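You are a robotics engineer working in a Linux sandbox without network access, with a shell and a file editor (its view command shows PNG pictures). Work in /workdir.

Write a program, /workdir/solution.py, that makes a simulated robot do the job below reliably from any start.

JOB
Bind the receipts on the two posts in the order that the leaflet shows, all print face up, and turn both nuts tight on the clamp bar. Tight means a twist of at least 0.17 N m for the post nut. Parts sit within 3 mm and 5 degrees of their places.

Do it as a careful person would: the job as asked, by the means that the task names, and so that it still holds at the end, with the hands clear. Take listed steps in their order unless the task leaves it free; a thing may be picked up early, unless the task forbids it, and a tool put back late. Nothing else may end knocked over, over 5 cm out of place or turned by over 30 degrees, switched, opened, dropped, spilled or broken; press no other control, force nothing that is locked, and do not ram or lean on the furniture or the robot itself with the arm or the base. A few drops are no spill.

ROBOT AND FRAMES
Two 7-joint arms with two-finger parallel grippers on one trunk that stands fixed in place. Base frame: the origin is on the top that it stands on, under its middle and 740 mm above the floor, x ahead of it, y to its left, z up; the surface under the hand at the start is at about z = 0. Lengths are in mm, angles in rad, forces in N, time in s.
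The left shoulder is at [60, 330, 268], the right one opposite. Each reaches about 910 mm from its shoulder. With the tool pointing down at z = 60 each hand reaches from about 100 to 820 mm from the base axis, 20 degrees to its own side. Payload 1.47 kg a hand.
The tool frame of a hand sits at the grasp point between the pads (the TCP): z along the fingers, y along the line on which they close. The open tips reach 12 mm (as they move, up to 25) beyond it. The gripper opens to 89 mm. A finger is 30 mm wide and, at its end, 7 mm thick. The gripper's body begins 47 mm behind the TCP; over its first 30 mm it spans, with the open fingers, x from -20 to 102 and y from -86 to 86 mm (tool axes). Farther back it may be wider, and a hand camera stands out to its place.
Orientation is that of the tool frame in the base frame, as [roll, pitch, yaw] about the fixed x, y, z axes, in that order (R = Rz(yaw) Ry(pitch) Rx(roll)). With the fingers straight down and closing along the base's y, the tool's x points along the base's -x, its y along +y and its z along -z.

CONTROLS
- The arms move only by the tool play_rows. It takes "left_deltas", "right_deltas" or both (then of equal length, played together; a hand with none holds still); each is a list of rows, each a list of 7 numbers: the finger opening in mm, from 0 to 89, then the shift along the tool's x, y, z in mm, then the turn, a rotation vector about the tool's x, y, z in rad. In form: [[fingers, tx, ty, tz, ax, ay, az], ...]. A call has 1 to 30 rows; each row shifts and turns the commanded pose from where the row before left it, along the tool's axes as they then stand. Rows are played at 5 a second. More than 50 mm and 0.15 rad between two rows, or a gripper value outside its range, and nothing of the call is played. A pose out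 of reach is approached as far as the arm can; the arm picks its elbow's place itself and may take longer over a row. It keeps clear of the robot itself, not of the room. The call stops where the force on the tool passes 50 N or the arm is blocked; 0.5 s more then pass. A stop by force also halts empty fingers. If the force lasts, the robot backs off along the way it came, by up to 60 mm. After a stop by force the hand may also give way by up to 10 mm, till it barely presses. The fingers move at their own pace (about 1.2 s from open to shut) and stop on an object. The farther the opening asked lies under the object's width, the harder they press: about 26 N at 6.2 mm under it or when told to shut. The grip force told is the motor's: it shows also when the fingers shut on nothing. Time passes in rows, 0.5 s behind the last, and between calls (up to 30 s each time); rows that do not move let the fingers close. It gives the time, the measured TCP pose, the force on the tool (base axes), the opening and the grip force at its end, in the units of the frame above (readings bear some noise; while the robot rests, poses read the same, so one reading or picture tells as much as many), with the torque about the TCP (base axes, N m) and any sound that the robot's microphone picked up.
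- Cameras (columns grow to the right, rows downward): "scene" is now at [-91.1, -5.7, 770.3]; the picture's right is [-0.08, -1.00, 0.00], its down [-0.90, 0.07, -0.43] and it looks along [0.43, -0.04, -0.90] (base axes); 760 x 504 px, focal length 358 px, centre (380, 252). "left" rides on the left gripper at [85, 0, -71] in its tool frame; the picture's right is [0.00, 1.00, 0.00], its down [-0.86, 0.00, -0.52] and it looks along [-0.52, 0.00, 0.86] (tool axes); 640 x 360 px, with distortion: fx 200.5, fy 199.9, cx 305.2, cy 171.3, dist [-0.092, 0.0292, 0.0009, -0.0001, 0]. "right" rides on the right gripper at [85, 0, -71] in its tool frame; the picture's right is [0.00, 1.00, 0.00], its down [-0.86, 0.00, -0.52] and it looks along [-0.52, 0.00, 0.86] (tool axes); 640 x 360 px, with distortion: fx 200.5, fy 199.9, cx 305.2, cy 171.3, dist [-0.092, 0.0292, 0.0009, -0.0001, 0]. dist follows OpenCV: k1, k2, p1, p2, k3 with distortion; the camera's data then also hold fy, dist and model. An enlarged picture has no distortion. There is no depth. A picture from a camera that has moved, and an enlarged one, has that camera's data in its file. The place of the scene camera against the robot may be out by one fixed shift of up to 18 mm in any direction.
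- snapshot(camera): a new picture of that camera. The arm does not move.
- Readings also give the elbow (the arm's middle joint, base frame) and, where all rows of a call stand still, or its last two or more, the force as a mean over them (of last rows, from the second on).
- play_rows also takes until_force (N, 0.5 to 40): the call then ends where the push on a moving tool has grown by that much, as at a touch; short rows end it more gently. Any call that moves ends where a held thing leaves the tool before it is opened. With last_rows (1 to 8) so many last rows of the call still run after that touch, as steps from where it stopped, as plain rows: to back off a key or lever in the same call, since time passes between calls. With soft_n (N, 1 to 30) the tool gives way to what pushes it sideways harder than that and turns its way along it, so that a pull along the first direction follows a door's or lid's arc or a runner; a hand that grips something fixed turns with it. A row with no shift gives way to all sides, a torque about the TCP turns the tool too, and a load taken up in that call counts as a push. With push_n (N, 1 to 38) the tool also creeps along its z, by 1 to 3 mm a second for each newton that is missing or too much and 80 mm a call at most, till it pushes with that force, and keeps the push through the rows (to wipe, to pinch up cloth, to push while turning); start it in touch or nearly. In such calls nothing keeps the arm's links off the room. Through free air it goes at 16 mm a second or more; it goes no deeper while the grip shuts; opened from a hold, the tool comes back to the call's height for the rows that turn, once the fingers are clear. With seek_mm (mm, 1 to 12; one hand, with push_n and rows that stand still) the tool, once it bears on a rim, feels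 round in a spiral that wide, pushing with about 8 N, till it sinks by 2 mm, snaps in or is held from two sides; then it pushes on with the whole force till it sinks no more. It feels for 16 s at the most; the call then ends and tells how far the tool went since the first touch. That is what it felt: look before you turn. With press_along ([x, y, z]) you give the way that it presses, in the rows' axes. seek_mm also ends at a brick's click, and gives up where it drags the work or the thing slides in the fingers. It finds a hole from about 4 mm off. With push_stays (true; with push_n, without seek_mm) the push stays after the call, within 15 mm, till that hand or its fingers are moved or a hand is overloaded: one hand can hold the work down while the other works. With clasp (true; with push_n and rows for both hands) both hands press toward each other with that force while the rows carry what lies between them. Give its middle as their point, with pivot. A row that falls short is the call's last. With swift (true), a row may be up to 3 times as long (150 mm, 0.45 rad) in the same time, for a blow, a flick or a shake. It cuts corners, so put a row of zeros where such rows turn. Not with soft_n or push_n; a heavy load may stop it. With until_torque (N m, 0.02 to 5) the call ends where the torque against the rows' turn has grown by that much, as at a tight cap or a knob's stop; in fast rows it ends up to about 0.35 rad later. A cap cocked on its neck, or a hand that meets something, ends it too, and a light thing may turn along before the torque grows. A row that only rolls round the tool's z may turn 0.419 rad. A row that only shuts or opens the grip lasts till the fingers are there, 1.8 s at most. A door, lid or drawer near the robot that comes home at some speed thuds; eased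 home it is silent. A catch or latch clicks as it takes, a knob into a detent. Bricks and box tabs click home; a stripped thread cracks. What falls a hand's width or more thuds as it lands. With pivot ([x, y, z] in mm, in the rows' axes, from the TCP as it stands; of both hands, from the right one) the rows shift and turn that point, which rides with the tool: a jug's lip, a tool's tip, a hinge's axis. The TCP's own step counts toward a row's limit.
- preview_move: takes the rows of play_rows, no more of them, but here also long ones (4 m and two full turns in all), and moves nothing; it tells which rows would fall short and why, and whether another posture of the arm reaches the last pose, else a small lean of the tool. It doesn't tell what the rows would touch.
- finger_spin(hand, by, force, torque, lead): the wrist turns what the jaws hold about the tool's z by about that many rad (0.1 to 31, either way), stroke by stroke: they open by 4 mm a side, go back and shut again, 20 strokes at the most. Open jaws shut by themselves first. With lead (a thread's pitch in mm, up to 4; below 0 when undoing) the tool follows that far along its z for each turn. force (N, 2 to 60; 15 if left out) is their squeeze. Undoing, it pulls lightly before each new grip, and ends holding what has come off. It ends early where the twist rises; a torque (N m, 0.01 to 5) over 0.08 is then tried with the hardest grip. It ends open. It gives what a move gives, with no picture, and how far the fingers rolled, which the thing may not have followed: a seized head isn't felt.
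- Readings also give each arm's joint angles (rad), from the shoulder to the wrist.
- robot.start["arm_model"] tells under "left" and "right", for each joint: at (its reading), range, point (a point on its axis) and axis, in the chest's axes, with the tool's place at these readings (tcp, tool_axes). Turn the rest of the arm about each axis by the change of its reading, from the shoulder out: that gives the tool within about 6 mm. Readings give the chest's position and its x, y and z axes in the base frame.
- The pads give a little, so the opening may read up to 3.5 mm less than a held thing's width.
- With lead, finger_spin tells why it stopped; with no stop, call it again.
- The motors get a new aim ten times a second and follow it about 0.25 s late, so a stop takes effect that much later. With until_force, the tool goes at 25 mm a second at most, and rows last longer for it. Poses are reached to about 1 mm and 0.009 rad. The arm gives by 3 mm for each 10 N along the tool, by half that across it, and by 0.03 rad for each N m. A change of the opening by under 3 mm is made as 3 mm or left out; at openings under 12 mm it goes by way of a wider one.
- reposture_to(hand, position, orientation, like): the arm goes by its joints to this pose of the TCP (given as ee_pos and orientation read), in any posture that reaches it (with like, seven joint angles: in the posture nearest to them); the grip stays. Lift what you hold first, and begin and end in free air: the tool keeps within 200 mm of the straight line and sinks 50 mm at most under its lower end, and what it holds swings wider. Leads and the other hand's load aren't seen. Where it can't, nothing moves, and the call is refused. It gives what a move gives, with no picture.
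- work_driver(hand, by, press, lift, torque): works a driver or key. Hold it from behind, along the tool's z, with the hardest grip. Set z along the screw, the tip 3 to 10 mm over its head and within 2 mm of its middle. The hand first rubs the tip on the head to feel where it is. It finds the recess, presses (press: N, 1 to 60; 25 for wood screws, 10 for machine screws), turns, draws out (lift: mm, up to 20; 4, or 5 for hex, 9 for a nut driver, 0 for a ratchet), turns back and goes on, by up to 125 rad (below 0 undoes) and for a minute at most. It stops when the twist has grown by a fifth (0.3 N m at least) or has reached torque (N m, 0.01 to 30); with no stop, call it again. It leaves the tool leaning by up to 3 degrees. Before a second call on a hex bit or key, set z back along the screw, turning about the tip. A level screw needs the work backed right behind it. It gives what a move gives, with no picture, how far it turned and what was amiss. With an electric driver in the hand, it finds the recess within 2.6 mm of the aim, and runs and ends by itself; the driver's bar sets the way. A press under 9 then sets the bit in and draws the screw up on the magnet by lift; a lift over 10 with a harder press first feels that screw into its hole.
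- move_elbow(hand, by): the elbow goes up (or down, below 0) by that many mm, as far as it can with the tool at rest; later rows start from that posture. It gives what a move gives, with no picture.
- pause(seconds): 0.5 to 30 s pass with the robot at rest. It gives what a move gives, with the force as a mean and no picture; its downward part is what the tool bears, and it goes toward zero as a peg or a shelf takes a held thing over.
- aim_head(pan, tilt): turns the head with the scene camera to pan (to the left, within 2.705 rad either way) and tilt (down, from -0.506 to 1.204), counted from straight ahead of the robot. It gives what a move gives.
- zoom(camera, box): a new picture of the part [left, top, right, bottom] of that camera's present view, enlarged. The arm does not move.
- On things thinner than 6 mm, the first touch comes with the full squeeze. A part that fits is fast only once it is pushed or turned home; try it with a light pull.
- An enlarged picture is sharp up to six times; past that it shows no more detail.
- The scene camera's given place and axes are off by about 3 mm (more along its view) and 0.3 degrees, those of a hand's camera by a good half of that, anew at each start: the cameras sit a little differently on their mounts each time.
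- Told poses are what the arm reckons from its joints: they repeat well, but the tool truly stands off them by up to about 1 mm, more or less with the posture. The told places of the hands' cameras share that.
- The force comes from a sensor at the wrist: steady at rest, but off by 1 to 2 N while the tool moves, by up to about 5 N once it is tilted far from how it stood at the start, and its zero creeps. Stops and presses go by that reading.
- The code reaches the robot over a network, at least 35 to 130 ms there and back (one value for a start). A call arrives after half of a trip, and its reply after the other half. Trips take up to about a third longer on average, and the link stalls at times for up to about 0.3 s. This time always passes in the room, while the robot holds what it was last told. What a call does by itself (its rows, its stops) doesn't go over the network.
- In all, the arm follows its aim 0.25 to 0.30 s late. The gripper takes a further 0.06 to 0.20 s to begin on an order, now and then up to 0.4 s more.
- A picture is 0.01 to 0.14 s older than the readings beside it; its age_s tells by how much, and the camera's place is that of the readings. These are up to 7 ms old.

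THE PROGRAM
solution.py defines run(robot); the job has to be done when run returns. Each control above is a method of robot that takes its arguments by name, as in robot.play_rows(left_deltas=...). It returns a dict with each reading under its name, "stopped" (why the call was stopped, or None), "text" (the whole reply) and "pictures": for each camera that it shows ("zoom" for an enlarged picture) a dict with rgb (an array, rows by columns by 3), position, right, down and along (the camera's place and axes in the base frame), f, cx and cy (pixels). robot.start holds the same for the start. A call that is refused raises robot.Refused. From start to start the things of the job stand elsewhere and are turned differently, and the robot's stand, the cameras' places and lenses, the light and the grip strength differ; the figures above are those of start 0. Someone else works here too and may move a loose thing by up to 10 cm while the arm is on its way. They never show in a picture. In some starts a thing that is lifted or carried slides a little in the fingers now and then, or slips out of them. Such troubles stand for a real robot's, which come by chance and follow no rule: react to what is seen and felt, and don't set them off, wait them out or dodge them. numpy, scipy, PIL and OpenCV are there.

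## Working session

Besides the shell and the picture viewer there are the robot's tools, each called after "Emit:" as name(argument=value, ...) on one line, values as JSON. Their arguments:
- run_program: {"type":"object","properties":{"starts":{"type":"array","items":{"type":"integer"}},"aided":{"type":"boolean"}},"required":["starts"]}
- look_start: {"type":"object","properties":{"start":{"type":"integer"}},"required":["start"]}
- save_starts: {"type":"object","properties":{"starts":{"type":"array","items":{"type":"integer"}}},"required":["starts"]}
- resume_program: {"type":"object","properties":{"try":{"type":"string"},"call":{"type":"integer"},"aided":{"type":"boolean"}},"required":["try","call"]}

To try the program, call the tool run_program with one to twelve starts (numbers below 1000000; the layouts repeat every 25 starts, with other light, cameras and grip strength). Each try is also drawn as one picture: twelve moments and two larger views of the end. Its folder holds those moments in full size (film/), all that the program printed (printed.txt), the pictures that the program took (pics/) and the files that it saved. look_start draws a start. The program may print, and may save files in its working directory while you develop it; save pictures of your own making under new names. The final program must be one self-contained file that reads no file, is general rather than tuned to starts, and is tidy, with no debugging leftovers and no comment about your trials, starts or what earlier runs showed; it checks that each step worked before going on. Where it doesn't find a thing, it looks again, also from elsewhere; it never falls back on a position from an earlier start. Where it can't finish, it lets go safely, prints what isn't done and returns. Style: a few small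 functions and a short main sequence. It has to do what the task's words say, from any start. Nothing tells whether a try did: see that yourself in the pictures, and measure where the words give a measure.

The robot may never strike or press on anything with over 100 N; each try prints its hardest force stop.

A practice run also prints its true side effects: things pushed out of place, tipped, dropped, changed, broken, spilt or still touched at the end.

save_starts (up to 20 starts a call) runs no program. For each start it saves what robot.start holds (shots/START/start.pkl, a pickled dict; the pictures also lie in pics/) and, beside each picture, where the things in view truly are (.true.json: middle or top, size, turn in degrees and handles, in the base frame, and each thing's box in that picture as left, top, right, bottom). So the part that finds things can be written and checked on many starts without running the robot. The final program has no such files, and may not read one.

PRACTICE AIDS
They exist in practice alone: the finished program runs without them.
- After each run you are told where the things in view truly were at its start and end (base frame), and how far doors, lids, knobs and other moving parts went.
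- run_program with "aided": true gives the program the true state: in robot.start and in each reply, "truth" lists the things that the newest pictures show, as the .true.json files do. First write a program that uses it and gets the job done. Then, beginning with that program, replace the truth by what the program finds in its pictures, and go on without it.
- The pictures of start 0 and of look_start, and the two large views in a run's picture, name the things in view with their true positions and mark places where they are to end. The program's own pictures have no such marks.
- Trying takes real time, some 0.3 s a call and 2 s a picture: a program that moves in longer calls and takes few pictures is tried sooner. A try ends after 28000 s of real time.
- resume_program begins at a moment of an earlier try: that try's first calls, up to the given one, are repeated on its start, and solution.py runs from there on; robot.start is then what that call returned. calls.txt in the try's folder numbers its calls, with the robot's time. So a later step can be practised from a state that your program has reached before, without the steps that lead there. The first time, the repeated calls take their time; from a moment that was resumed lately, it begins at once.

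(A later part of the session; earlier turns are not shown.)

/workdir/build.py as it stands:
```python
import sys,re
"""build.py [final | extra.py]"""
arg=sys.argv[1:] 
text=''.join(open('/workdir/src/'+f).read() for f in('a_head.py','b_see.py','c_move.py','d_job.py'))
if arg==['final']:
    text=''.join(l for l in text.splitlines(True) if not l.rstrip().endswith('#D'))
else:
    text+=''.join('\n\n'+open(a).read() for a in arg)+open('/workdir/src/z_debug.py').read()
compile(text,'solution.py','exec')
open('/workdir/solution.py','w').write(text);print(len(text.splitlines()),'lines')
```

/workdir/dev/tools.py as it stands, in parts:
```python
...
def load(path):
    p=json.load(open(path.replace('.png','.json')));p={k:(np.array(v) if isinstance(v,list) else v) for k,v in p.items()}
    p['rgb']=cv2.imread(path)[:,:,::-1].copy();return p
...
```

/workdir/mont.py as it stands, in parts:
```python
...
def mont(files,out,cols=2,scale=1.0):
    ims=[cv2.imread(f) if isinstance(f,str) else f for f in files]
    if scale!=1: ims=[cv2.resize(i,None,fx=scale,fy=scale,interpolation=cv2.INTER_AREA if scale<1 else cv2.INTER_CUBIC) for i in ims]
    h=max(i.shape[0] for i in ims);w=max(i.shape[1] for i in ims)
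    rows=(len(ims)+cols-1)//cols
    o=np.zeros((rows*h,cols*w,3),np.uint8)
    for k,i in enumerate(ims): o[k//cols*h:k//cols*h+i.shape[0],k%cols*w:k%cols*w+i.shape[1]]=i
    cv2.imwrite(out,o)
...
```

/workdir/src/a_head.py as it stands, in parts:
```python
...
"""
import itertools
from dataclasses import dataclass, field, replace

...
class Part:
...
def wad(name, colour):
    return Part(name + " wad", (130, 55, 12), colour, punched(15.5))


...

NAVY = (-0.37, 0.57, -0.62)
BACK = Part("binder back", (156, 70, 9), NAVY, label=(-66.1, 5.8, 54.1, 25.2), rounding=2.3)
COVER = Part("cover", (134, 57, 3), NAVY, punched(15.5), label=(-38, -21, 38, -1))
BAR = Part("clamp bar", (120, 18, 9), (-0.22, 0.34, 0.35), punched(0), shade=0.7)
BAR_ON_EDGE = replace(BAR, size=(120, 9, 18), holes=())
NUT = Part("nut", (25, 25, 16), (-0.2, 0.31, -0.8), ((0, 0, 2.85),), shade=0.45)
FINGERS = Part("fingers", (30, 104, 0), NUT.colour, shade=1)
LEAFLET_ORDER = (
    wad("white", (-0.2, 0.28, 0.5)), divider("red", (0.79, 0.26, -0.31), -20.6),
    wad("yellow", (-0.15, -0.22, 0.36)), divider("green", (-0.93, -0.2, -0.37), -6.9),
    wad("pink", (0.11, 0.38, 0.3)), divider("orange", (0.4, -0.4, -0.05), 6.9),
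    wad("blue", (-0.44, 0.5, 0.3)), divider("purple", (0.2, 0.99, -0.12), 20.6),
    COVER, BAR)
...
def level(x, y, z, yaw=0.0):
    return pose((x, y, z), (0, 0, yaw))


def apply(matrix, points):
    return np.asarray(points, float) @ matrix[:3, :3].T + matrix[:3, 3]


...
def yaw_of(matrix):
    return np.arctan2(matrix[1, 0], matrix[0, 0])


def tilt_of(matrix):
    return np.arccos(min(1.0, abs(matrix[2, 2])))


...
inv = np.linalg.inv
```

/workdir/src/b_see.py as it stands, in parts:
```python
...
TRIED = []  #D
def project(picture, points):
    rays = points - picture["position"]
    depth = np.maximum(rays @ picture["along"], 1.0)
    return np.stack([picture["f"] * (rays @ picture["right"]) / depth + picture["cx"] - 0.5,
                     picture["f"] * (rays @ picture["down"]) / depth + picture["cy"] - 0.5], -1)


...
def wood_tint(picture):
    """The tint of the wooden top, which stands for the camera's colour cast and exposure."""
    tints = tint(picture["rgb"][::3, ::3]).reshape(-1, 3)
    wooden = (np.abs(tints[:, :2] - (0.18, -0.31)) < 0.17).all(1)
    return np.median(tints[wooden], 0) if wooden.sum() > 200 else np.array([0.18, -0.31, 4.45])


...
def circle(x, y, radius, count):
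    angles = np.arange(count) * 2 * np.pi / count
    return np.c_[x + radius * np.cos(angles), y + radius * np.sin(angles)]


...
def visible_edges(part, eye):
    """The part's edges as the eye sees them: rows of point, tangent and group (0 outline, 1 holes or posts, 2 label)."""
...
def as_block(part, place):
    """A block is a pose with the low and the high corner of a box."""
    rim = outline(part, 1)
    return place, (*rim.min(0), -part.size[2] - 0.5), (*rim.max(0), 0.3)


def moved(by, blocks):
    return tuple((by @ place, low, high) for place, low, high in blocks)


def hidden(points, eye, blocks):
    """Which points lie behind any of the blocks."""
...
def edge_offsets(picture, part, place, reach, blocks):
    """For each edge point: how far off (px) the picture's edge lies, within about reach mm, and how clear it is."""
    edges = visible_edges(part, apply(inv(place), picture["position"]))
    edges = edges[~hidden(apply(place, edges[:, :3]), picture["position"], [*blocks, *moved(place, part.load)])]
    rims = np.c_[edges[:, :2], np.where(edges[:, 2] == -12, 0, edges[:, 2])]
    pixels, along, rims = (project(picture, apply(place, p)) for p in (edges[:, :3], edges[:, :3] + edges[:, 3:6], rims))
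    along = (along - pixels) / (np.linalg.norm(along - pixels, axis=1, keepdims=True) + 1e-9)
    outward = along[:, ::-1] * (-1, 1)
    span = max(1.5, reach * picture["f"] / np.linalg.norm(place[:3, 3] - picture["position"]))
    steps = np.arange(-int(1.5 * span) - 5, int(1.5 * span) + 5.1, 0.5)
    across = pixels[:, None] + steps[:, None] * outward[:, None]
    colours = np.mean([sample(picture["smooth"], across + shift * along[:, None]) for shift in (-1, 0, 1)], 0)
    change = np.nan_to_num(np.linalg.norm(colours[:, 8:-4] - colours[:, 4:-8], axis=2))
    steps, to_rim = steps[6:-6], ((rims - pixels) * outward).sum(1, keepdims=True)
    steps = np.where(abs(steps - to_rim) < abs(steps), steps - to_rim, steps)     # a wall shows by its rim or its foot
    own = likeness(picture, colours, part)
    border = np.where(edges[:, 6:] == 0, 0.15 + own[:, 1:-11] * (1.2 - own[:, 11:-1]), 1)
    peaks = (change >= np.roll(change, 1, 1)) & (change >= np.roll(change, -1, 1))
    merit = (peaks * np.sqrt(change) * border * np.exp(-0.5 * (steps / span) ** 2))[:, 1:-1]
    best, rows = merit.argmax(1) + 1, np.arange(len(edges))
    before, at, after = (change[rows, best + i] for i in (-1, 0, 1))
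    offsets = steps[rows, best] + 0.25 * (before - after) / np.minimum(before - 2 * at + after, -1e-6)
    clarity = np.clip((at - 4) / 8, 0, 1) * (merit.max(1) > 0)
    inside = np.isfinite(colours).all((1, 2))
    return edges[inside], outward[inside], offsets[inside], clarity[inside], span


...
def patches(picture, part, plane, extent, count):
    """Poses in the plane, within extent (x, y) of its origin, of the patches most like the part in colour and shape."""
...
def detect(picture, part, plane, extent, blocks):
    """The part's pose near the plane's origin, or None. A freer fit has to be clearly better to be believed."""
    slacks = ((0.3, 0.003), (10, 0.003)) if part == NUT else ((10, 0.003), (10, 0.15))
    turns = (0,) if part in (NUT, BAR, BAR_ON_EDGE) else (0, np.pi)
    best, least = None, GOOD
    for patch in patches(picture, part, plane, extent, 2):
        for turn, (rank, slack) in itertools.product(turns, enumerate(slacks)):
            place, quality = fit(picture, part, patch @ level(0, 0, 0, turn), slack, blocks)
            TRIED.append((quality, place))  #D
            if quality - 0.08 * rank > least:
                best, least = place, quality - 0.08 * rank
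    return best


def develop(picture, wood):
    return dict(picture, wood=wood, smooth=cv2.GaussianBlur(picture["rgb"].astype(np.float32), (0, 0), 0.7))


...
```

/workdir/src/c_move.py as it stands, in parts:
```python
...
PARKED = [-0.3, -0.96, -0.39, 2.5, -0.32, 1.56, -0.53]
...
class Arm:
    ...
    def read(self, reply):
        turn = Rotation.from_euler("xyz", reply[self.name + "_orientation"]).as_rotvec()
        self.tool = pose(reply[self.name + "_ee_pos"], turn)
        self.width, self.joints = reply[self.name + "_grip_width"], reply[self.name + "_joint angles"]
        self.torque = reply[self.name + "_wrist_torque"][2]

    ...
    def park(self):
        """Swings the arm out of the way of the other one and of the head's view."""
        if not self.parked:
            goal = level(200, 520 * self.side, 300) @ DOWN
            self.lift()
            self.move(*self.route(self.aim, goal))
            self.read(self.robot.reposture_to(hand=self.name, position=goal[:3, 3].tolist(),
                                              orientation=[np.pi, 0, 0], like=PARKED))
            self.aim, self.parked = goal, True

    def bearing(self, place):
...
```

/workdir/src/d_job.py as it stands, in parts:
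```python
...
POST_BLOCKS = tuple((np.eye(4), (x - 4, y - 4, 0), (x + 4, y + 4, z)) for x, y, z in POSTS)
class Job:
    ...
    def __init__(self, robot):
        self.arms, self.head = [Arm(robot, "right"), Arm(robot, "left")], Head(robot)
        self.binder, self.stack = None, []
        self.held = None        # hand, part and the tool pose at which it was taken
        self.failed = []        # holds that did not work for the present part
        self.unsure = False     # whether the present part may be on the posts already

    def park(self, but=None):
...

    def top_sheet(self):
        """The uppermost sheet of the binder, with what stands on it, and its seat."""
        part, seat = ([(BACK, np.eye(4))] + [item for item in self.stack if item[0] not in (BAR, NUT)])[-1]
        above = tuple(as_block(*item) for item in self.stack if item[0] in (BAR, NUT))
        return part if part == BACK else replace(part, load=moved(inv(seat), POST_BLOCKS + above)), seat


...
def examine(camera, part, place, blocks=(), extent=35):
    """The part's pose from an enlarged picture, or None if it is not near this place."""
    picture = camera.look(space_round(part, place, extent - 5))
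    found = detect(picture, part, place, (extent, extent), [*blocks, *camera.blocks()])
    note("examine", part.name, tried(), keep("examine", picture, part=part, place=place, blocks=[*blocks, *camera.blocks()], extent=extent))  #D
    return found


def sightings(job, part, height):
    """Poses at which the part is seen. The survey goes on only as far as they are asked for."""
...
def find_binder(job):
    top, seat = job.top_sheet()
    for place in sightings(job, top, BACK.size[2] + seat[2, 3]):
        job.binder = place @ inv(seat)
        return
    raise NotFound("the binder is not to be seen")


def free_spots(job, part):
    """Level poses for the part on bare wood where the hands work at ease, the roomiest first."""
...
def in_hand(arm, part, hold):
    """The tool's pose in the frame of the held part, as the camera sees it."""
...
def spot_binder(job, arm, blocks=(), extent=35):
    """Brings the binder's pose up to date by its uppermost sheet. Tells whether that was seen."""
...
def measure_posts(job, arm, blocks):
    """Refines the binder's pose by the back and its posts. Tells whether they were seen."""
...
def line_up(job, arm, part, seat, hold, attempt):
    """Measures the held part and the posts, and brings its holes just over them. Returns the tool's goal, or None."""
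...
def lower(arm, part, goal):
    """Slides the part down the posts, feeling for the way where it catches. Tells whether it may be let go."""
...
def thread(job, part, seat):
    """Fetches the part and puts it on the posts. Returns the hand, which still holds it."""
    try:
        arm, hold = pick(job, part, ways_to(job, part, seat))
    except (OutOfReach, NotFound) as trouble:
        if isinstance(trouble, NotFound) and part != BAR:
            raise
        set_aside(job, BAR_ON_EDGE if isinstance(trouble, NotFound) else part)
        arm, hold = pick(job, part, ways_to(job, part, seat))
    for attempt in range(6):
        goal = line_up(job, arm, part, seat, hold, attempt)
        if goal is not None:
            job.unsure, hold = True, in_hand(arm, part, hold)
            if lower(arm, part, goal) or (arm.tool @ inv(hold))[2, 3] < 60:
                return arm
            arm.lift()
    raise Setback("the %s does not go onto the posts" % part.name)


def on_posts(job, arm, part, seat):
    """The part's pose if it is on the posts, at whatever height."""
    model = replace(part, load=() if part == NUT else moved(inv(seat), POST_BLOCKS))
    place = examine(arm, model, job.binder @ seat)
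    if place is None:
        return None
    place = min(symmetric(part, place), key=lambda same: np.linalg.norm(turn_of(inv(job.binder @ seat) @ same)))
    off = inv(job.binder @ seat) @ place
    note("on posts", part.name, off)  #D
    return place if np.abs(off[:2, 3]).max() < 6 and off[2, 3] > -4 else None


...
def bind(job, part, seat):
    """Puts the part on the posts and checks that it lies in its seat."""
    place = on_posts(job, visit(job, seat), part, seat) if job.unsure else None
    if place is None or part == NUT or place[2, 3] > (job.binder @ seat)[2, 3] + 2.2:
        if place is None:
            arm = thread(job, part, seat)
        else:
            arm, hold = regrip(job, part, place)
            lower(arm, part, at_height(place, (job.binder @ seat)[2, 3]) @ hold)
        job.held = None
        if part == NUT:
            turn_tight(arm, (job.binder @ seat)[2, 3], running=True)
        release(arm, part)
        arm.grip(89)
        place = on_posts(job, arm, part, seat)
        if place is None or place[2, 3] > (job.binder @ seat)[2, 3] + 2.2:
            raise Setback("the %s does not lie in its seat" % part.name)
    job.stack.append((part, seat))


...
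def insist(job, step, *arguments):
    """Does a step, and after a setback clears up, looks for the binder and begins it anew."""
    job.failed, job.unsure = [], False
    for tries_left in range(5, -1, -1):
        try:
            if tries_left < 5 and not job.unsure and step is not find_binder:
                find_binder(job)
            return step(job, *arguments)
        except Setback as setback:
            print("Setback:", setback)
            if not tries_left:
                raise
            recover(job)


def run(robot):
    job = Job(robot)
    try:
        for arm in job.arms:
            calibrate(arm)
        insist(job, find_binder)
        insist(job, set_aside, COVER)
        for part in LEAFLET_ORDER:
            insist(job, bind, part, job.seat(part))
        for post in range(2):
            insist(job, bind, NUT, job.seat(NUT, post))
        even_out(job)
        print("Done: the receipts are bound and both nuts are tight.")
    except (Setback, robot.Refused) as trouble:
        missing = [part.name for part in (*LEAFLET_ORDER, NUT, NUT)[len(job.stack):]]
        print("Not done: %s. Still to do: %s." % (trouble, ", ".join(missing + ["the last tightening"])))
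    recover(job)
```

```bash
cd /workdir && cat dev/P.py dev/v.py dev/bench.py dev/x0.py; ls; ls runs; nproc; cat dev/layouts.json | head -c 1500
```

```text
import sys,pickle,json,time,glob,re
sys.path.insert(0,'/workdir');sys.path.insert(0,'/workdir/dev')
exec(''.join(open('/workdir/src/'+f).read() for f in('a_head.py','b_see.py','c_move.py','d_job.py')))
from mont import mont
np.set_printoptions(precision=2,suppress=True,linewidth=170)
ALL={p.name.split()[0]:p for p in LEAFLET_ORDER};ALL.update(back=BACK,bar=BAR,nut=NUT)
def note(*a): pass
def keep(*a,**k): pass
def show(place): return "[%.1f %.1f %.1f y%.1f t%.1f]" % (*place[:3, 3], np.degrees(yaw_of(place)), np.degrees(tilt_of(place)))
def log(run):
    L=pickle.load(open(glob.glob('/workdir/runs/%s/log.pkl'%run)[0],'rb'))
    for e in L:
        p=e['picture'];e['picture']=develop(p,p['wood'] if 'wood' in p else wood_tint(p))
    return L
def bgr(pic,s=1,gain=1.3): return cv2.convertScaleAbs(cv2.resize(np.ascontiguousarray(pic['rgb'][:,:,::-1]),None,fx=s,fy=s,interpolation=cv2.INTER_CUBIC),alpha=gain)
def dots(im,px,col,s=1):
    for u in (px+.5)*s-.5:
        if np.all(np.abs(u)<5000): cv2.circle(im,tuple(int(v*16) for v in u),12,col,-1,cv2.LINE_AA,4)
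def draw(pic,items,s=1,blocks=(),crop=False,text=''):
    im=bgr(pic,s);Q=[]
    for part,T,q in items:
        e=visible_edges(part,apply(inv(T),pic['position']));X=apply(T,e[:,:3]);X=X[~hidden(X,pic['position'],blocks)]
        px=project(pic,X);Q.append(px*s);dots(im,px,(0,255,0) if q>.5 else (0,0,255),s)
        if len(px): cv2.putText(im,'%s %.2f'%(part.name[:6],q),tuple(int(v) for v in px.mean(0)*s),0,.45,(0,255,255),1)
    if crop and Q and len(np.vstack(Q)):
        Q=np.vstack(Q);a=np.maximum(Q.min(0)-15,0).astype(int);b=(Q.max(0)+15).astype(int);im=np.ascontiguousarray(im[a[1]:b[1],a[0]:b[0]])
    if text: cv2.putText(im,text,(4,16),0,.55,(0,255,255),2)
    return im
"""v.py RUN cols scale idx... : redo and draw logged fits"""
from P import *
BY={p.name:p for p in(*LEAFLET_ORDER,BACK,NUT,FINGERS)}
try: BY.update({p.name:p for p in EXTRA})
except NameError: pass
def redo(e):
    part=BY[e['part']];pic=e['picture'];B=e.get('blocks',())
    if e['tag']=='examine': S=detect(pic,part,e['place'],(35,35),(0.003,) if part in (NUT, BACK) else (0.003, 0.15),B,count=2)[:1]
    elif e['tag']=='survey': S=detect(pic,part,raised(e['plane'],lying_height(part)),e['extent'],(.003,),B)
    else: S=[(1,e['place'])]
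    return part,S
if __name__=='__main__':
    L=log(sys.argv[1]);ims=[];s=float(sys.argv[3])
    for i in map(int,sys.argv[4:]):
        e=L[i];part,S=redo(e);print(i,e['tag'],part.name,['%.2f %s'%(q,show(T)) for q,T in S],'f',e['picture']['f'])
        ims.append(draw(e['picture'],[(part,T,q) for q,T in S],s,e.get('blocks',()),text='%d %s'%(i,e['tag'])))
    mont(ims,'view/a.png',int(sys.argv[2]))
"""convergence of detect on close views, from disturbed planes"""
from P import *
import os
BY={p.name:p for p in(*LEAFLET_ORDER,BACK,NUT)}
def cases():
    C=[]
    for r in sys.argv[2:]:
      for d in sorted(glob.glob('runs/'+r)):
        for i,e in enumerate(log(d[5:])):
            if e['tag']=='examine': parts,T=[BY[e['part']]],e['place']
            elif 'truth' in e:
                t=e['truth'];parts=[p for p in ALL.values() if p.name.split()[-1]==t['name'].split()[-1]];T=level(*t['centre'][:2],12,np.radians(t['yaw']))
            else: continue
            if not re.search(sys.argv[1],parts[0].name): continue
            C.append((d[5:],i,e,parts,level(*T[:3,3],yaw_of(T))))
    return C
cache='/tmp/bench.pkl';K=pickle.load(open(cache,'rb')) if os.path.exists(cache) else {}
rng=np.random.default_rng(0);tot={};t0=time.time()
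for d,i,e,parts,T in cases():
    R=[]
    if (d,i) in K: parts=[BY[K[d,i][2]]]
    for p in parts:
      for k in range(4 if len(parts)==1 else 1):
        G=T@level(*rng.uniform(-10,10,2),rng.uniform(-6,6),rng.uniform(-.2,.2))
        S=detect(e['picture'],p,G,(35,35),(.003,) if p in(NUT,BACK) else (.003,.15),e['blocks'],count=1)
        R.append((*S[0],p.name) if S else (0,G,p.name))
    b=max(R+([K[d,i]] if (d,i) in K else []),key=lambda r:r[0]);K[d,i]=b
    if b[0]<.55 or len(parts)>1: continue
    ok=[r[0]>.5 and np.abs(r[1][:3,3]-b[1][:3,3]).max()<(3 if e['picture']['f']>1200 else 1.2) for r in R]
    t=tot.setdefault(b[2].split()[-1],[0,0,[]]);t[0]+=sum(ok);t[1]+=len(ok);t[2]+=[r[0] for r in R]
    if not all(ok): print(d,i,b[2],'best %.2f'%b[0],show(b[1]),['%.2f %s'%(r[0],show(inv(b[1])@r[1])) for r,o in zip(R,ok) if not o][:2])
pickle.dump(K,open(cache,'wb'));print({k:(v[0],v[1],round(float(np.mean(v[2])),2)) for k,v in tot.items()},'%.0fs'%(time.time()-t0))
def restore(robot, binder, count, eyes, parked):
    job = Job.__new__(Job)
    job.robot = robot
    robot.start = dict(robot.start, pictures={n: robot.snapshot(camera=n)["pictures"][n] for n in ("left", "right")})
    job.arms = [Arm(robot, "right"), Arm(robot, "left")]
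    job.head, job.stack, job.binder = Head(robot), [], binder
    for arm, eye, p in zip(job.arms, eyes, parked):
        arm.eye, arm.parked = np.array(eye), p
        arm.opening = 89 if arm.width > 85 else arm.width - 7
    for part in LEAFLET_ORDER[:count]:
        job.stack.append((part, job.seat(part)))
    return job


def say(arm, reply):
    arm.read(reply)
    arm.aim = arm.tool
    note(arm.tool, "w", arm.width, "F", reply[arm.name + "_ft_force"], "T", reply[arm.name + "_wrist_torque"], "|", (reply["stopped"] or "")[:60], "|",
         [l for l in reply["text"].splitlines() if not l.startswith(("left_", "right_", "time", "chest", "head", "left joints", "right joints", "stopped"))])




def roll(arm, by, opening, pace=0.4, lead=0.0, still=2, **limits):
    count = int(abs(by) / pace) + 1
    rows = [[opening, 0, 0, lead * by / count / 6.283, 0, 0, by / count]] * count + [[opening] + [0] * 6] * still
    say(arm, arm.robot.play_rows(**{arm.name + "_deltas": rows}, **limits))


def bar_yaw(job, arm):
    seat = job.stack[8][1]
    picture = arm.look(space_round(COVER, job.binder @ seat, 10))
    blocks = arm.blocks() + [as_block(NUT, level(*arm.tool[:2, 3], 92)), as_block(BAR, job.binder @ job.stack[9][1])]
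    place, quality = fit(picture, COVER, job.binder @ seat, (1, .003), blocks)
    job.binder = place @ inv(seat)
    note("      binder", quality, job.binder, keep("cover", picture, part="cover", place=place, blocks=blocks))
build.py
dev
mont.py
pics
runs
shots
solution.py
src
src_v1
start0
view
003_start0
004_start0
005_start0
006_start0
007_start0
008_start0
009_start0
010_start0
011_start1
011_start12
011_start3
011_start5
012_start0
013_start0
014_start0
015_start0
016_start0
017_start0
018_start0
019_start0
020_start0
021_start0
022_start0
023_start0
2
[[["binder back", [305.0, -68.0, 44.0], 91.0], ["receipt wad", [306.0, 291.0, 6.0], -82.0], ["tab divider", [309.0, -259.0, 13.0], -88.0], ["receipt wad", [133.0, 201.0, 6.0], -93.0], ["tab divider", [479.0, -254.0, 13.0], -88.0], ["receipt wad", [443.0, 196.0, 6.0], -85.0], ["tab divider", [224.0, -261.0, 13.0], -88.0], ["receipt wad", [140.0, -77.0, 6.0], -158.0], ["tab divider", [394.0, -256.0, 13.0], -88.0], ["binder cover", [449.0, -15.0, 11.0], -107.0], ["clamp bar", [377.0, 24.0, 5.0], -91.0], ["post nut", [40.0, -223.0, 8.0], 110.0], ["post nut", [308.0, 115.0, 8.0], 137.0]], [["binder back", [351.0, -122.0, 44.0], -85.0], ["receipt wad", [388.0, 88.0, 6.0], -100.0], ["tab divider", [279.0, -296.0, 13.0], -94.0], ["receipt wad", [159.0, 152.0, 6.0], -178.0], ["tab divider", [449.0, -306.0, 13.0], -94.0], ["receipt wad", [484.0, 111.0, 6.0], -87.0], ["tab divider", [194.0, -290.0, 13.0], -94.0], ["receipt wad", [295.0, 155.0, 6.0], -100.0], ["tab divider", [364.0, -301.0, 13.0], -94.0], ["binder cover", [370.0, 40.0, 14.0], -19.0], ["clamp bar", [221.0, -28.0, 5.0], -37.0], ["post nut", [198.0, 71.0, 8.0], 76.0], ["post nut", [258.0, -115.0, 8.0], -63.0]], [["binder back", [305.0, -153.0, 44.0], -82.0], ["receipt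 wad", [364.0, 18.0, 6.0], -95.0], ["tab divider", [273.0, -384.0, 13.0], -93.0], ["receipt wad", [117.0, 149.0, 6.0], -175.0], ["tab divider", [442.0, -393.0, 13.0], -93.0], ["receipt wad", [458.0, 101.0, 6.0], -86.0], ["tab divider", [188.0, -380.0, 13.0], -9
```

View /workdir/start0/pics/000_scene.png

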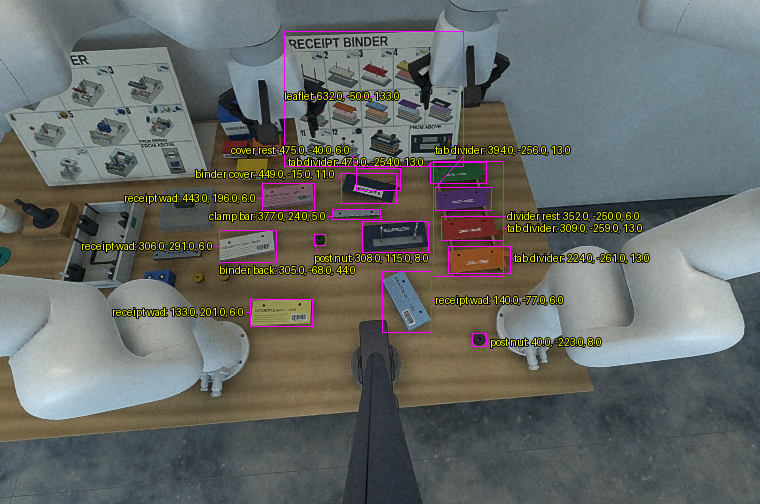

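```bash
cd /workdir && grep -n "def run" -A28 src_v1/d_job.py; cat runs/015_start0/printed.txt | tail -40; ls shots/0 shots/0/pics; python - <<'E'
import json
L=json.load(open('dev/layouts.json'))
for i,l in enumerate(L):
    print(i,[(n.split()[-1][:5],[int(v) for v in p],int(y)) for n,p,y in l if n in('binder back','binder cover','clamp bar','post nut')])
E
```

```text
272:def run(robot):
273-    job = Job(robot)
274-    for arm in job.arms:
275-        calibrate(arm)
276-    job.binder = at_height(next(sightings(job, BACK)), 9)
277-    set_aside(job, COVER, level(200, 50, 3, -1.57))
278-    for part in LEAFLET_ORDER:
279-        bind(job, part)
280-    job.park()
  324 binder ['0.83 [302.6 -66.5 9.3 y90.7 t0.0]', '0.86 [302.6 -66.5 9.3 y90.7 t0.0]'] 54
  326 above, off by [0.29 0.16 0.01]
  329 sunk 37.20 left 0.30
  333 binder ['0.97 [302.9 -66.9 9.0 y90.8 t0.0]', '0.97 [302.9 -66.9 8.9 y90.8 t0.0]'] 55
  333 seated 1.00 [-0.5 0.6 1.1 y-0.1 t0.6] 56
  339 survey purple divider ['1.00 [406.5 -257.7 2.8 y-88.4 t0.0]', '0.38 [403.2 -228.8 6.7 y91.7 t0.0]', '0.32 [405.5 -284.4 5.5 y91.5 t0.0]'] 57
  339 examine purple divider ['0.72 [409.1 -259.0 -1.2 y-88.5 t0.1]', '0.16 [411.2 -287.4 -3.2 y91.6 t0.0]'] 58
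  339 choose right [3.14 0.   0.  ]
  344 examine purple divider ['1.00 [394.4 -250.2 13.6 y-88.4 t0.1]', '0.13 [395.2 -277.4 14.2 y91.5 t0.0]'] 59
  351 take purple divider [394.4 -250.2 29.6 y91.6 t0.1] short 0.60 width 54.80
  361 in hand 0.81 [-1.3 0.9 -0.0 y-0.0 t1.1] 60
  361 binder ['0.95 [302.9 -66.6 9.3 y90.6 t0.0]', '0.95 [302.9 -66.6 9.3 y90.6 t0.0]'] 61
  363 above, off by [-0.43  0.77 -0.14]
  365 sunk 19.54 left 5.95
  369 binder ['1.00 [302.9 -66.8 9.2 y90.8 t0.0]', '1.00 [302.9 -66.8 9.2 y90.8 t0.0]'] 62
  369 seated 0.98 [-0.2 0.5 0.3 y-0.5 t0.3] 63
  376 survey cover ['1.00 [213.8 43.1 -10.6 y-90.2 t0.0]', '0.32 [201.5 14.5 17.4 y90.0 t0.0]', '0.30 [200.9 72.0 19.0 y89.8 t0.0]'] 64
  376 examine cover ['0.90 [214.2 43.2 -11.0 y-90.1 t0.1]', '0.12 [214.8 14.1 -12.8 y-90.1 t0.0]'] 65
  376 choose left [0. 0. 0.]
  380 examine cover ['0.88 [198.6 49.5 3.2 y-90.2 t0.1]', '0.10 [198.5 20.2 3.6 y89.8 t0.0]'] 66
  388 take cover [198.6 49.5 21.8 y-90.2 t0.1] short 0.78 width 56.80
  398 in hand 0.79 [-2.0 -0.3 -0.5 y0.1 t0.2] 67
  398 binder ['0.75 [304.5 -69.5 9.6 y90.5 t0.0]', '0.75 [304.5 -69.5 9.6 y90.5 t0.0]'] 68
  400 above, off by [-0.24 -0.43 -0.22]
  402 sunk 22.22 left 1.78
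  406 binder ['1.00 [304.4 -69.5 9.2 y90.6 t0.0]', '1.00 [304.4 -69.5 9.2 y90.6 t0.0]'] 69
  406 seated 0.94 [0.1 -0.6 0.6 y-0.2 t0.5] 70
  413 survey clamp bar ['1.00 [385.9 15.2 3.8 y88.7 t0.0]', '0.18 [380.6 38.4 13.2 y88.5 t0.0]', '0.07 [-76.5 229.2 7.8 y89.9 t0.0]'] 71
  413 examine clamp bar ['0.90 [390.4 15.5 -3.0 y88.5 t0.0]', '0.17 [388.2 37.5 1.5 y88.5 t0.0]'] 72
  413 choose left [3.14 0.   0.  ]
  419 examine clamp bar ['0.84 [376.3 23.1 8.0 y88.4 t0.0]', '0.15 [377.0 44.3 10.0 y88.4 t0.0]'] 73
  426 take clamp bar [376.3 23.1 26.1 y-91.6 t0.0] short 0.53 width 18.00
  433 in hand 0.77 [-0.0 0.9 0.6 y-0.1 t0.3] 74
  433 binder ['0.98 [303.0 -68.9 9.5 y90.6 t0.0]', '0.98 [303.0 -68.9 9.5 y90.6 t0.0]'] 75
  435 above, off by [ 0.25  0.86 -0.77]
  437 stop stopped in row 8 (left hand): the force on the tool changed by as much as was asked; the commanded pose now lies on the row's line, as far along as the tool got [288.8 -75.3  95.3] [-0.2, -0.2, 0.3] [0.04, -0.01, 0.01]
  437 sunk 18.68 left 2.32
  442 binder ['0.85 [303.1 -68.7 8.7 y90.6 t0.0]', '0.85 [303.1 -68.7 8.7 y90.6 t0.0]'] 76
  442 seated 1.00 [-0.4 0.7 3.8 y-0.1 t0.3] 77
end: robot time 448, calls 337, cpu 19
shots/0:
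pics
start.pkl

shots/0/pics:
000_left.json
000_left.png
000_left.true.json
000_right.json
000_right.png
000_right.true.json
000_scene.json
000_scene.png
000_scene.true.json
0 [('back', [305, -68, 44], 91), ('cover', [449, -15, 11], -107), ('bar', [377, 24, 5], -91), ('nut', [40, -223, 8], 110), ('nut', [308, 115, 8], 137)]
1 [('back', [351, -122, 44], -85), ('cover', [370, 40, 14], -19), ('bar', [221, -28, 5], -37), ('nut', [198, 71, 8], 76), ('nut', [258, -115, 8], -63)]
2 [('back', [305, -153, 44], -82), ('cover', [303, 16, 14], -82), ('bar', [93, -146, 5], -149), ('nut', [214, -111, 8], -170), ('nut', [171, 21, 8], -59)]
3 [('back', [69, -188, 44], 94), ('cover', [275, -328, 15], 165), ('bar', [350, 2, 5], 4), ('nut', [262, -45, 8], 35), ('nut', [224, -127, 8], -94)]
4 [('back', [307, -63, 44], -93), ('cover', [403, 182, 9], 35), ('bar', [417, 98, 5], -89), ('nut', [208, -100, 8], 20), ('nut', [397, -82, 8], -35)]
5 [('back', [304, -145, 44], -90), ('cover', [464, -278, 13], 89), ('bar', [377, -44, 5], 97), ('nut', [220, -164, 8], -135), ('nut', [254, -26, 8], -102)]
6 [('back', [302, -19, 44], 94), ('cover', [250, -290, 15], -85), ('bar', [385, 45, 5], -104), ('nut', [264, 265, 8], 116), ('nut', [85, 119, 8], -162)]
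7 [('back', [241, -26, 44], 76), ('cover', [387, 194, 14], 109), ('bar', [327, -58, 5], -97), ('nut', [-21, -98, 8], -76), ('nut', [419, -148, 8], 36)]
8 [('back', [240, -14, 44], 38), ('cover', [385, -98, 14], 78), ('bar', [318, 101, 5], 5), ('nut', [118, -22, 8], -91), ('nut', [23, -134, 8], -2)]
9 [('back', [290, -52, 44], -91), ('cover', [277, 236, 14], 61), ('bar', [451, 60, 5], -8), ('nut', [283, 69, 8], -39), ('nut', [157, -131, 8], -55)]
10 [('back', [259, -60, 44], 65), ('cover', [432, -26, 12], 45), ('bar', [423, -44, 5], 87), ('nut', [103, -218, 8], -116), ('nut', [110, -45, 8], 36)]
11 [('back', [292, -57, 44], -91), ('cover', [353, 118, 14], -58), ('bar', [180, -37, 5], -108), ('nut', [401, -11, 8], 25), ('nut', [217, -357, 8], -160)]
12 [('back', [317, -342, 44], -85), ('cover', [161, -476, 15], -26), ('bar', [401, -309, 5], -88), ('nut', [155, -330, 8], 178), ('nut', [225, -309, 8], 95)]
13 [('back', [306, 44, 44], 84), ('cover', [203, -202, 15], -79), ('bar', [63, -123, 5], -139), ('nut', [98, 1, 8], -113), ('nut', [218, 60, 8], 13)]
14 [('back', [234, -293, 44], 168), ('cover', [262, 2, 14], 47), ('bar', [378, -185, 5], -114), ('nut', [353, -315, 8], -2), ('nut', [263, -203, 8], -30)]
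15 [('back', [323, -72, 44], -88), ('cover', [256, 191, 14], 68), ('bar', [399, -93, 5], -76), ('nut', [155, -41, 8], -92), ('nut', [116, -141, 8], -90)]
16 [('back', [305, 31, 44], 83), ('cover', [426, -260, 15], -167), ('bar', [204, 21, 5], -112), ('nut', [111, 6, 8], -43), ('nut', [90, -186, 8], 60)]
17 [('back', [194, -17, 44], -34), ('cover', [379, -184, 15], -109), ('bar', [374, 101, 5], 174), ('nut', [197, -304, 8], -111), ('nut', [21, 111, 8], -25)]
18 [('back', [325, -52, 44], 138), ('cover', [479, -325, 11], 96), ('bar', [130, -3, 5], 72), ('nut', [196, 52, 8], 162), ('nut', [486, -135, 8], 10)]
19 [('back', [274, -62, 44], -64), ('cover', [427, -293, 15], -16), ('bar', [101, -36, 5], -88), ('nut', [154, -231, 8], -143), ('nut', [159, -57, 8], -51)]
20 [('back', [336, -80, 44], -101), ('cover', [433, 166, 14], -75), ('bar', [155, -146, 5], -164), ('nut', [380, 38, 8], 76), ('nut', [38, -184, 8], 126)]
21 [('back', [216, -320, 44], -68), ('cover', [272, -569, 15], 155), ('bar', [326, -313, 5], -94), ('nut', [377, -385, 8], -38), ('nut', [254, -162, 8], 175)]
22 [('back', [295, 33, 44], 101), ('cover', [325, -291, 15], -145), ('bar', [365, -95, 5], 19), ('nut', [260, 157, 8], -85), ('nut', [83, -73, 8], 52)]
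23 [('back', [325, -19, 44], -88), ('cover', [149, -32, 14], -154), ('bar', [395, -57, 5], -83), ('nut', [136, 78, 8], -143), ('nut', [153, -223, 8], -179)]
24 [('back', [334, -267, 44], 0), ('cover', [376, -453, 15], -139), ('bar', [395, -372, 9], -176), ('nut', [317, -160, 8], 167), ('nut', [378, -150, 8], 33)]
```

```bash
cd /workdir && python - <<'E'
import re
def sub(f,a,b,n=1):
    s=open(f).read(); assert s.count(a)>=1,(f,a); assert n==0 or s.count(a)==n,(f,a,s.count(a)); open(f,'w').write(s.replace(a,b))
d='src/d_job.py'
sub(d,'''        self.unsure = False     # whether the present part may be on the posts already
''','''        self.doubtful = []      # the present part and its seat, once it may be on the posts
''')
sub(d,'''    def top_sheet(self):
        """The uppermost sheet of the binder, with what stands on it, and its seat."""
        part, seat = ([(BACK, np.eye(4))] + [item for item in self.stack if item[0] not in (BAR, NUT)])[-1]
        above = tuple(as_block(*item) for item in self.stack if item[0] in (BAR, NUT))
        return part if part == BACK else replace(part, load=moved(inv(seat), POST_BLOCKS + above)), seat
''','''
def top_sheet(stack):
    """The uppermost sheet of the binder, with what stands on it, and its seat."""
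    part, seat = ([(BACK, np.eye(4))] + [item for item in stack if item[0] not in (BAR, NUT)])[-1]
    above = tuple(as_block(*item) for item in stack if item[0] in (BAR, NUT))
    return part if part == BACK else replace(part, load=moved(inv(seat), POST_BLOCKS + above)), seat
''')
sub(d,'''    top, seat = job.top_sheet()
    for place in sightings(job, top, BACK.size[2] + seat[2, 3]):
        job.binder = place @ inv(seat)
        return
    raise''','''    """Finds the binder by its uppermost sheet. A doubtful sheet counts only if the one under it is not seen."""
    for top, seat in (top_sheet(job.stack), top_sheet(job.stack + job.doubtful)):
        for place in sightings(job, top, BACK.size[2] + seat[2, 3]):
            job.binder = place @ inv(seat)
            return
    raise''')
sub(d,'''    top, seat = job.top_sheet()
    place = examine(arm, top, job.binder @ seat, blocks, extent)''','''    top, seat = top_sheet(job.stack + job.doubtful)
    place = examine(arm, top, job.binder @ seat, blocks, extent)''')
sub(d,'''        goal = line_up(job, arm, part, seat, hold, attempt)
        if goal is not None:
            job.unsure, hold = True, in_hand(arm, part, hold)
            if lower(arm, part, goal) or (arm.tool @ inv(hold))[2, 3] < 60:
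                return arm
''','''        job.doubtful = []
        goal = line_up(job, arm, part, seat, hold, attempt)
        if goal is not None:
            job.doubtful = [(part, seat)]
            if lower(arm, part, goal) or (arm.tool @ inv(hold))[2, 3] < 60:
                return arm
''')
sub(d,'''    """Fetches the part and puts it on the posts. Returns the hand, which still holds it."""
    try:''','''    """Fetches the part and puts it on the posts. Returns the hand, which still holds it."""
    try:''')
sub(d,'''    place = examine(arm, model, job.binder @ seat)
    if place is None:
        return None
''','''    place = examine(arm, model, job.binder @ seat) if spot_binder(job, arm) else None
    if place is None or not measure_posts(job, arm, [as_block(part, place)]):
        return None
''')
sub(d,"if job.unsure else None","if job.doubtful else None")
sub(d,'''    job.stack.append((part, seat))
''','''    job.stack, job.doubtful = job.stack + [(part, seat)], []
''')
sub(d,'''    job.failed, job.unsure = [], False
    for tries_left in range(5, -1, -1):
        try:
            if tries_left < 5 and not job.unsure and step is not find_binder:
''','''    job.failed = []
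    for tries_left in range(5, -1, -1):
        try:
            if tries_left < 5 and step is not find_binder:
''')
sub(d,"        insist(job, set_aside, COVER)\n","")
b='src/b_see.py'
sub(b,"np.where(edges[:, 2] == -12, 0, edges[:, 2])]","np.where(edges[:, 2] == -WAD_SIZE[2], 0, edges[:, 2])]")
sub(b,'''            if quality - 0.08 * rank > least:
''','''            another = part == NUT and abs(place[2, 3] - plane[2, 3]) > 30
            if quality - 0.08 * rank > least and not another:
''')
a='src/a_head.py'
sub(a,'''Part(name + " wad", (130, 55, 12), colour''','''Part(name + " wad", WAD_SIZE, colour''')
sub(a,'''NAVY = (''','''WAD_SIZE = (130, 55, 12)
NAVY = (''')
c='src/c_move.py'
sub(c,'''            self.read(self.robot.reposture_to(hand=self.name, position=goal[:3, 3].tolist(),
                                              orientation=[np.pi, 0, 0], like=PARKED))
            self.aim, self.parked = goal, True
''','''            with contextlib.suppress(self.robot.Refused):
                self.read(self.robot.reposture_to(hand=self.name, position=goal[:3, 3].tolist(),
                                                  orientation=[np.pi, 0, 0], like=PARKED))
                self.aim = goal
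            self.parked = True
''')
sub(a,"import itertools\n","import contextlib\nimport itertools\n")
E
cat > dev/P.py <<'E'
import sys,pickle,json,time,glob,re
sys.path.insert(0,'/workdir');sys.path.insert(0,'/workdir/dev')
exec(''.join(open('/workdir/src/'+f).read() for f in('a_head.py','b_see.py','c_move.py','d_job.py')))
from mont import mont
np.set_printoptions(precision=2,suppress=True,linewidth=170)
ALL={p.name.split()[0]:p for p in LEAFLET_ORDER};ALL.update(back=BACK,bar=BAR,nut=NUT)
BY={p.name:p for p in(*LEAFLET_ORDER,BACK,NUT,FINGERS)}
def note(*a): pass
def keep(*a,**k): pass
def show(place): return "None" if place is None else "[%.1f %.1f %.1f y%.1f t%.1f]" % (*place[:3, 3], np.degrees(yaw_of(place)), np.degrees(tilt_of(place)))
def tried():
    best = sorted(TRIED, key=lambda t: -t[0])[:3]; del TRIED[:]
    return ["%.2f %s" % (q, show(p)) for q, p in best]
def topart(d):
    if isinstance(d,str): return BY[d]
    p=BAR_ON_EDGE if d['size']==(120,9,18) else BY[d['name']]
    return replace(p,load=d.get('load',()))
def log(run,only=None):
    L=pickle.load(open(glob.glob('/workdir/runs/%s/log.pkl'%run)[0],'rb'))
    for i,e in enumerate(L):
        if 'part' in e: e['part']=topart(e['part'])
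        if only is None or i in only:
            p=e['picture'];e['picture']=develop(p,p['wood'] if 'wood' in p else wood_tint(p))
    return L
def bgr(pic,s=1,gain=1.3): return cv2.convertScaleAbs(cv2.resize(np.ascontiguousarray(pic['rgb'][:,:,::-1]),None,fx=s,fy=s,interpolation=cv2.INTER_CUBIC),alpha=gain)
def dots(im,px,col,s=1):
    for u in (px+.5)*s-.5:
        if np.all(np.abs(u)<5000): cv2.circle(im,tuple(int(v*16) for v in u),12,col,-1,cv2.LINE_AA,4)
def draw(pic,items,s=1,blocks=(),crop=False,text=''):
    im=bgr(pic,s);Q=[]
    for part,T,q in items:
        e=visible_edges(part,apply(inv(T),pic['position']));X=apply(T,e[:,:3]);X=X[~hidden(X,pic['position'],[*blocks,*moved(T,part.load)])]
        px=project(pic,X);Q.append(px*s);dots(im,px,(0,255,0) if q>.5 else (0,0,255),s)
    if crop and Q and len(np.vstack(Q)):
        Q=np.vstack(Q);a=np.maximum(Q.min(0)-15,0).astype(int);b=(Q.max(0)+15).astype(int);im=np.ascontiguousarray(im[a[1]:b[1],a[0]:b[0]])
    if text: cv2.putText(im,text,(4,16),0,.55,(0,255,255),2)
    return im
E
cat > dev/v.py <<'E'
"""v.py cols scale RUN idx... [RUN idx...]: redo and draw logged fits"""
from P import *
def redo(e):
    part=e['part'];pic=e['picture'];B=e.get('blocks',());del TRIED[:]
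    if e['tag']=='examine':
        detect(pic,part,e['place'],(e['extent'],)*2,B);S=sorted(TRIED,key=lambda t:-t[0])[:1]
    elif e['tag']=='survey': S=[(1,p) for p in patches(pic,part,e['place'],e['extent'],4)]
    elif e['tag']=='spots': S=[(1,p) for p in e['spots']]
    else: S=[(1,e['place'])]
    return part,S
if __name__=='__main__':
    ims=[];s=float(sys.argv[2]);jobs=[]
    for a in sys.argv[3:]:
        if '_' in a: jobs.append((a,[]))
        else: jobs[-1][1].append(int(a))
    for r,I in jobs:
        L=log(r,I)
        for i in I:
            e=L[i];part,S=redo(e);print(r,i,e['tag'],part.name,['%.2f %s'%(q,show(T)) for q,T in S],'f %.0f'%e['picture']['f'])
            ims.append(draw(e['picture'],[(part,T,q) for q,T in S],s,e.get('blocks',()),text='%s %d %s'%(r[-5:],i,e['tag'])))
    mont(ims,'view/a.png',int(sys.argv[1]))
E
cat > dev/spots.py <<'E'
from P import *
L=log('015_start0')
E=[e for e in L if e['tag']=='survey']
ims=[]
for e,part in((E[1],BAR),(E[-1],NUT)):
    class Cam:
        def look(s,p): return e['picture']
    def survey(job): yield Cam(),level(240,-80,0),(290,500)
    class A:
        def __init__(s,y): s.base=np.array([60,y])
    class J: arms=[A(-330),A(330)]
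    K={}
    def keep(tag,pic,**k): K.update(k)
    def note(*a): print(show(a[1]),a[2])
    S=free_spots(J,part)
    ims+= [draw(e['picture'],[(part,T,1) for T in S]), cv2.resize(cv2.cvtColor(np.ascontiguousarray(K['bare'].T[::-1,::-1]).astype(np.uint8)*255,cv2.COLOR_GRAY2BGR),None,fx=2,fy=2)]
mont(ims,'view/a.png',2)
E
python dev/spots.py && python build.py
```

```text
Traceback (most recent call last):
  File "/workdir/dev/spots.py", line 15, in <module>
    S=free_spots(J,part)
  File "<string>", line 606, in free_spots
  File "<string>", line 566, in survey
AttributeError: type object 'J' has no attribute 'park'
```

View /workdir/view/a.png

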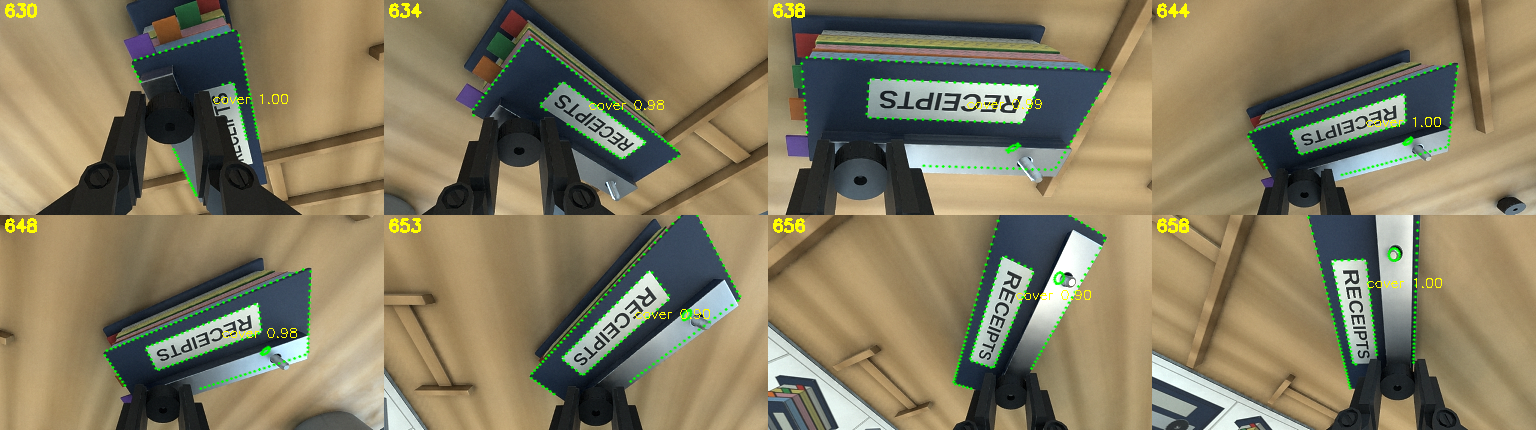

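```bash
cd /workdir && sed -i 's/^from P import \*/from P import *\nimport P/; s/    S=free_spots(J,part)/    P.survey,P.keep,P.note=survey,keep,note;S=free_spots(J,part)/' dev/spots.py && python dev/spots.py && python build.py
```

```text
[201.0 52.0 9.0 y90.0 t0.0] 27.635549746769875
[225.0 169.0 9.0 y67.5 t0.0] 26.738287651389335
[327.0 151.0 9.0 y0.0 t0.0] 17.627760444669523
[270.0 67.0 9.0 y135.0 t0.0] 16.140335052124364
[390.0 -113.0 9.0 y112.5 t0.0] 14.084414695124611
[402.0 136.0 16.0 y0.0 t0.0] 45.79524439210629
[213.0 112.0 16.0 y0.0 t0.0] 44.100029569421146
[267.0 229.0 16.0 y0.0 t0.0] 44.01927679210702
[288.0 52.0 16.0 y0.0 t0.0] 35.25680313452372
[198.0 4.0 16.0 y0.0 t0.0] 32.12895890919762
1102 lines
```

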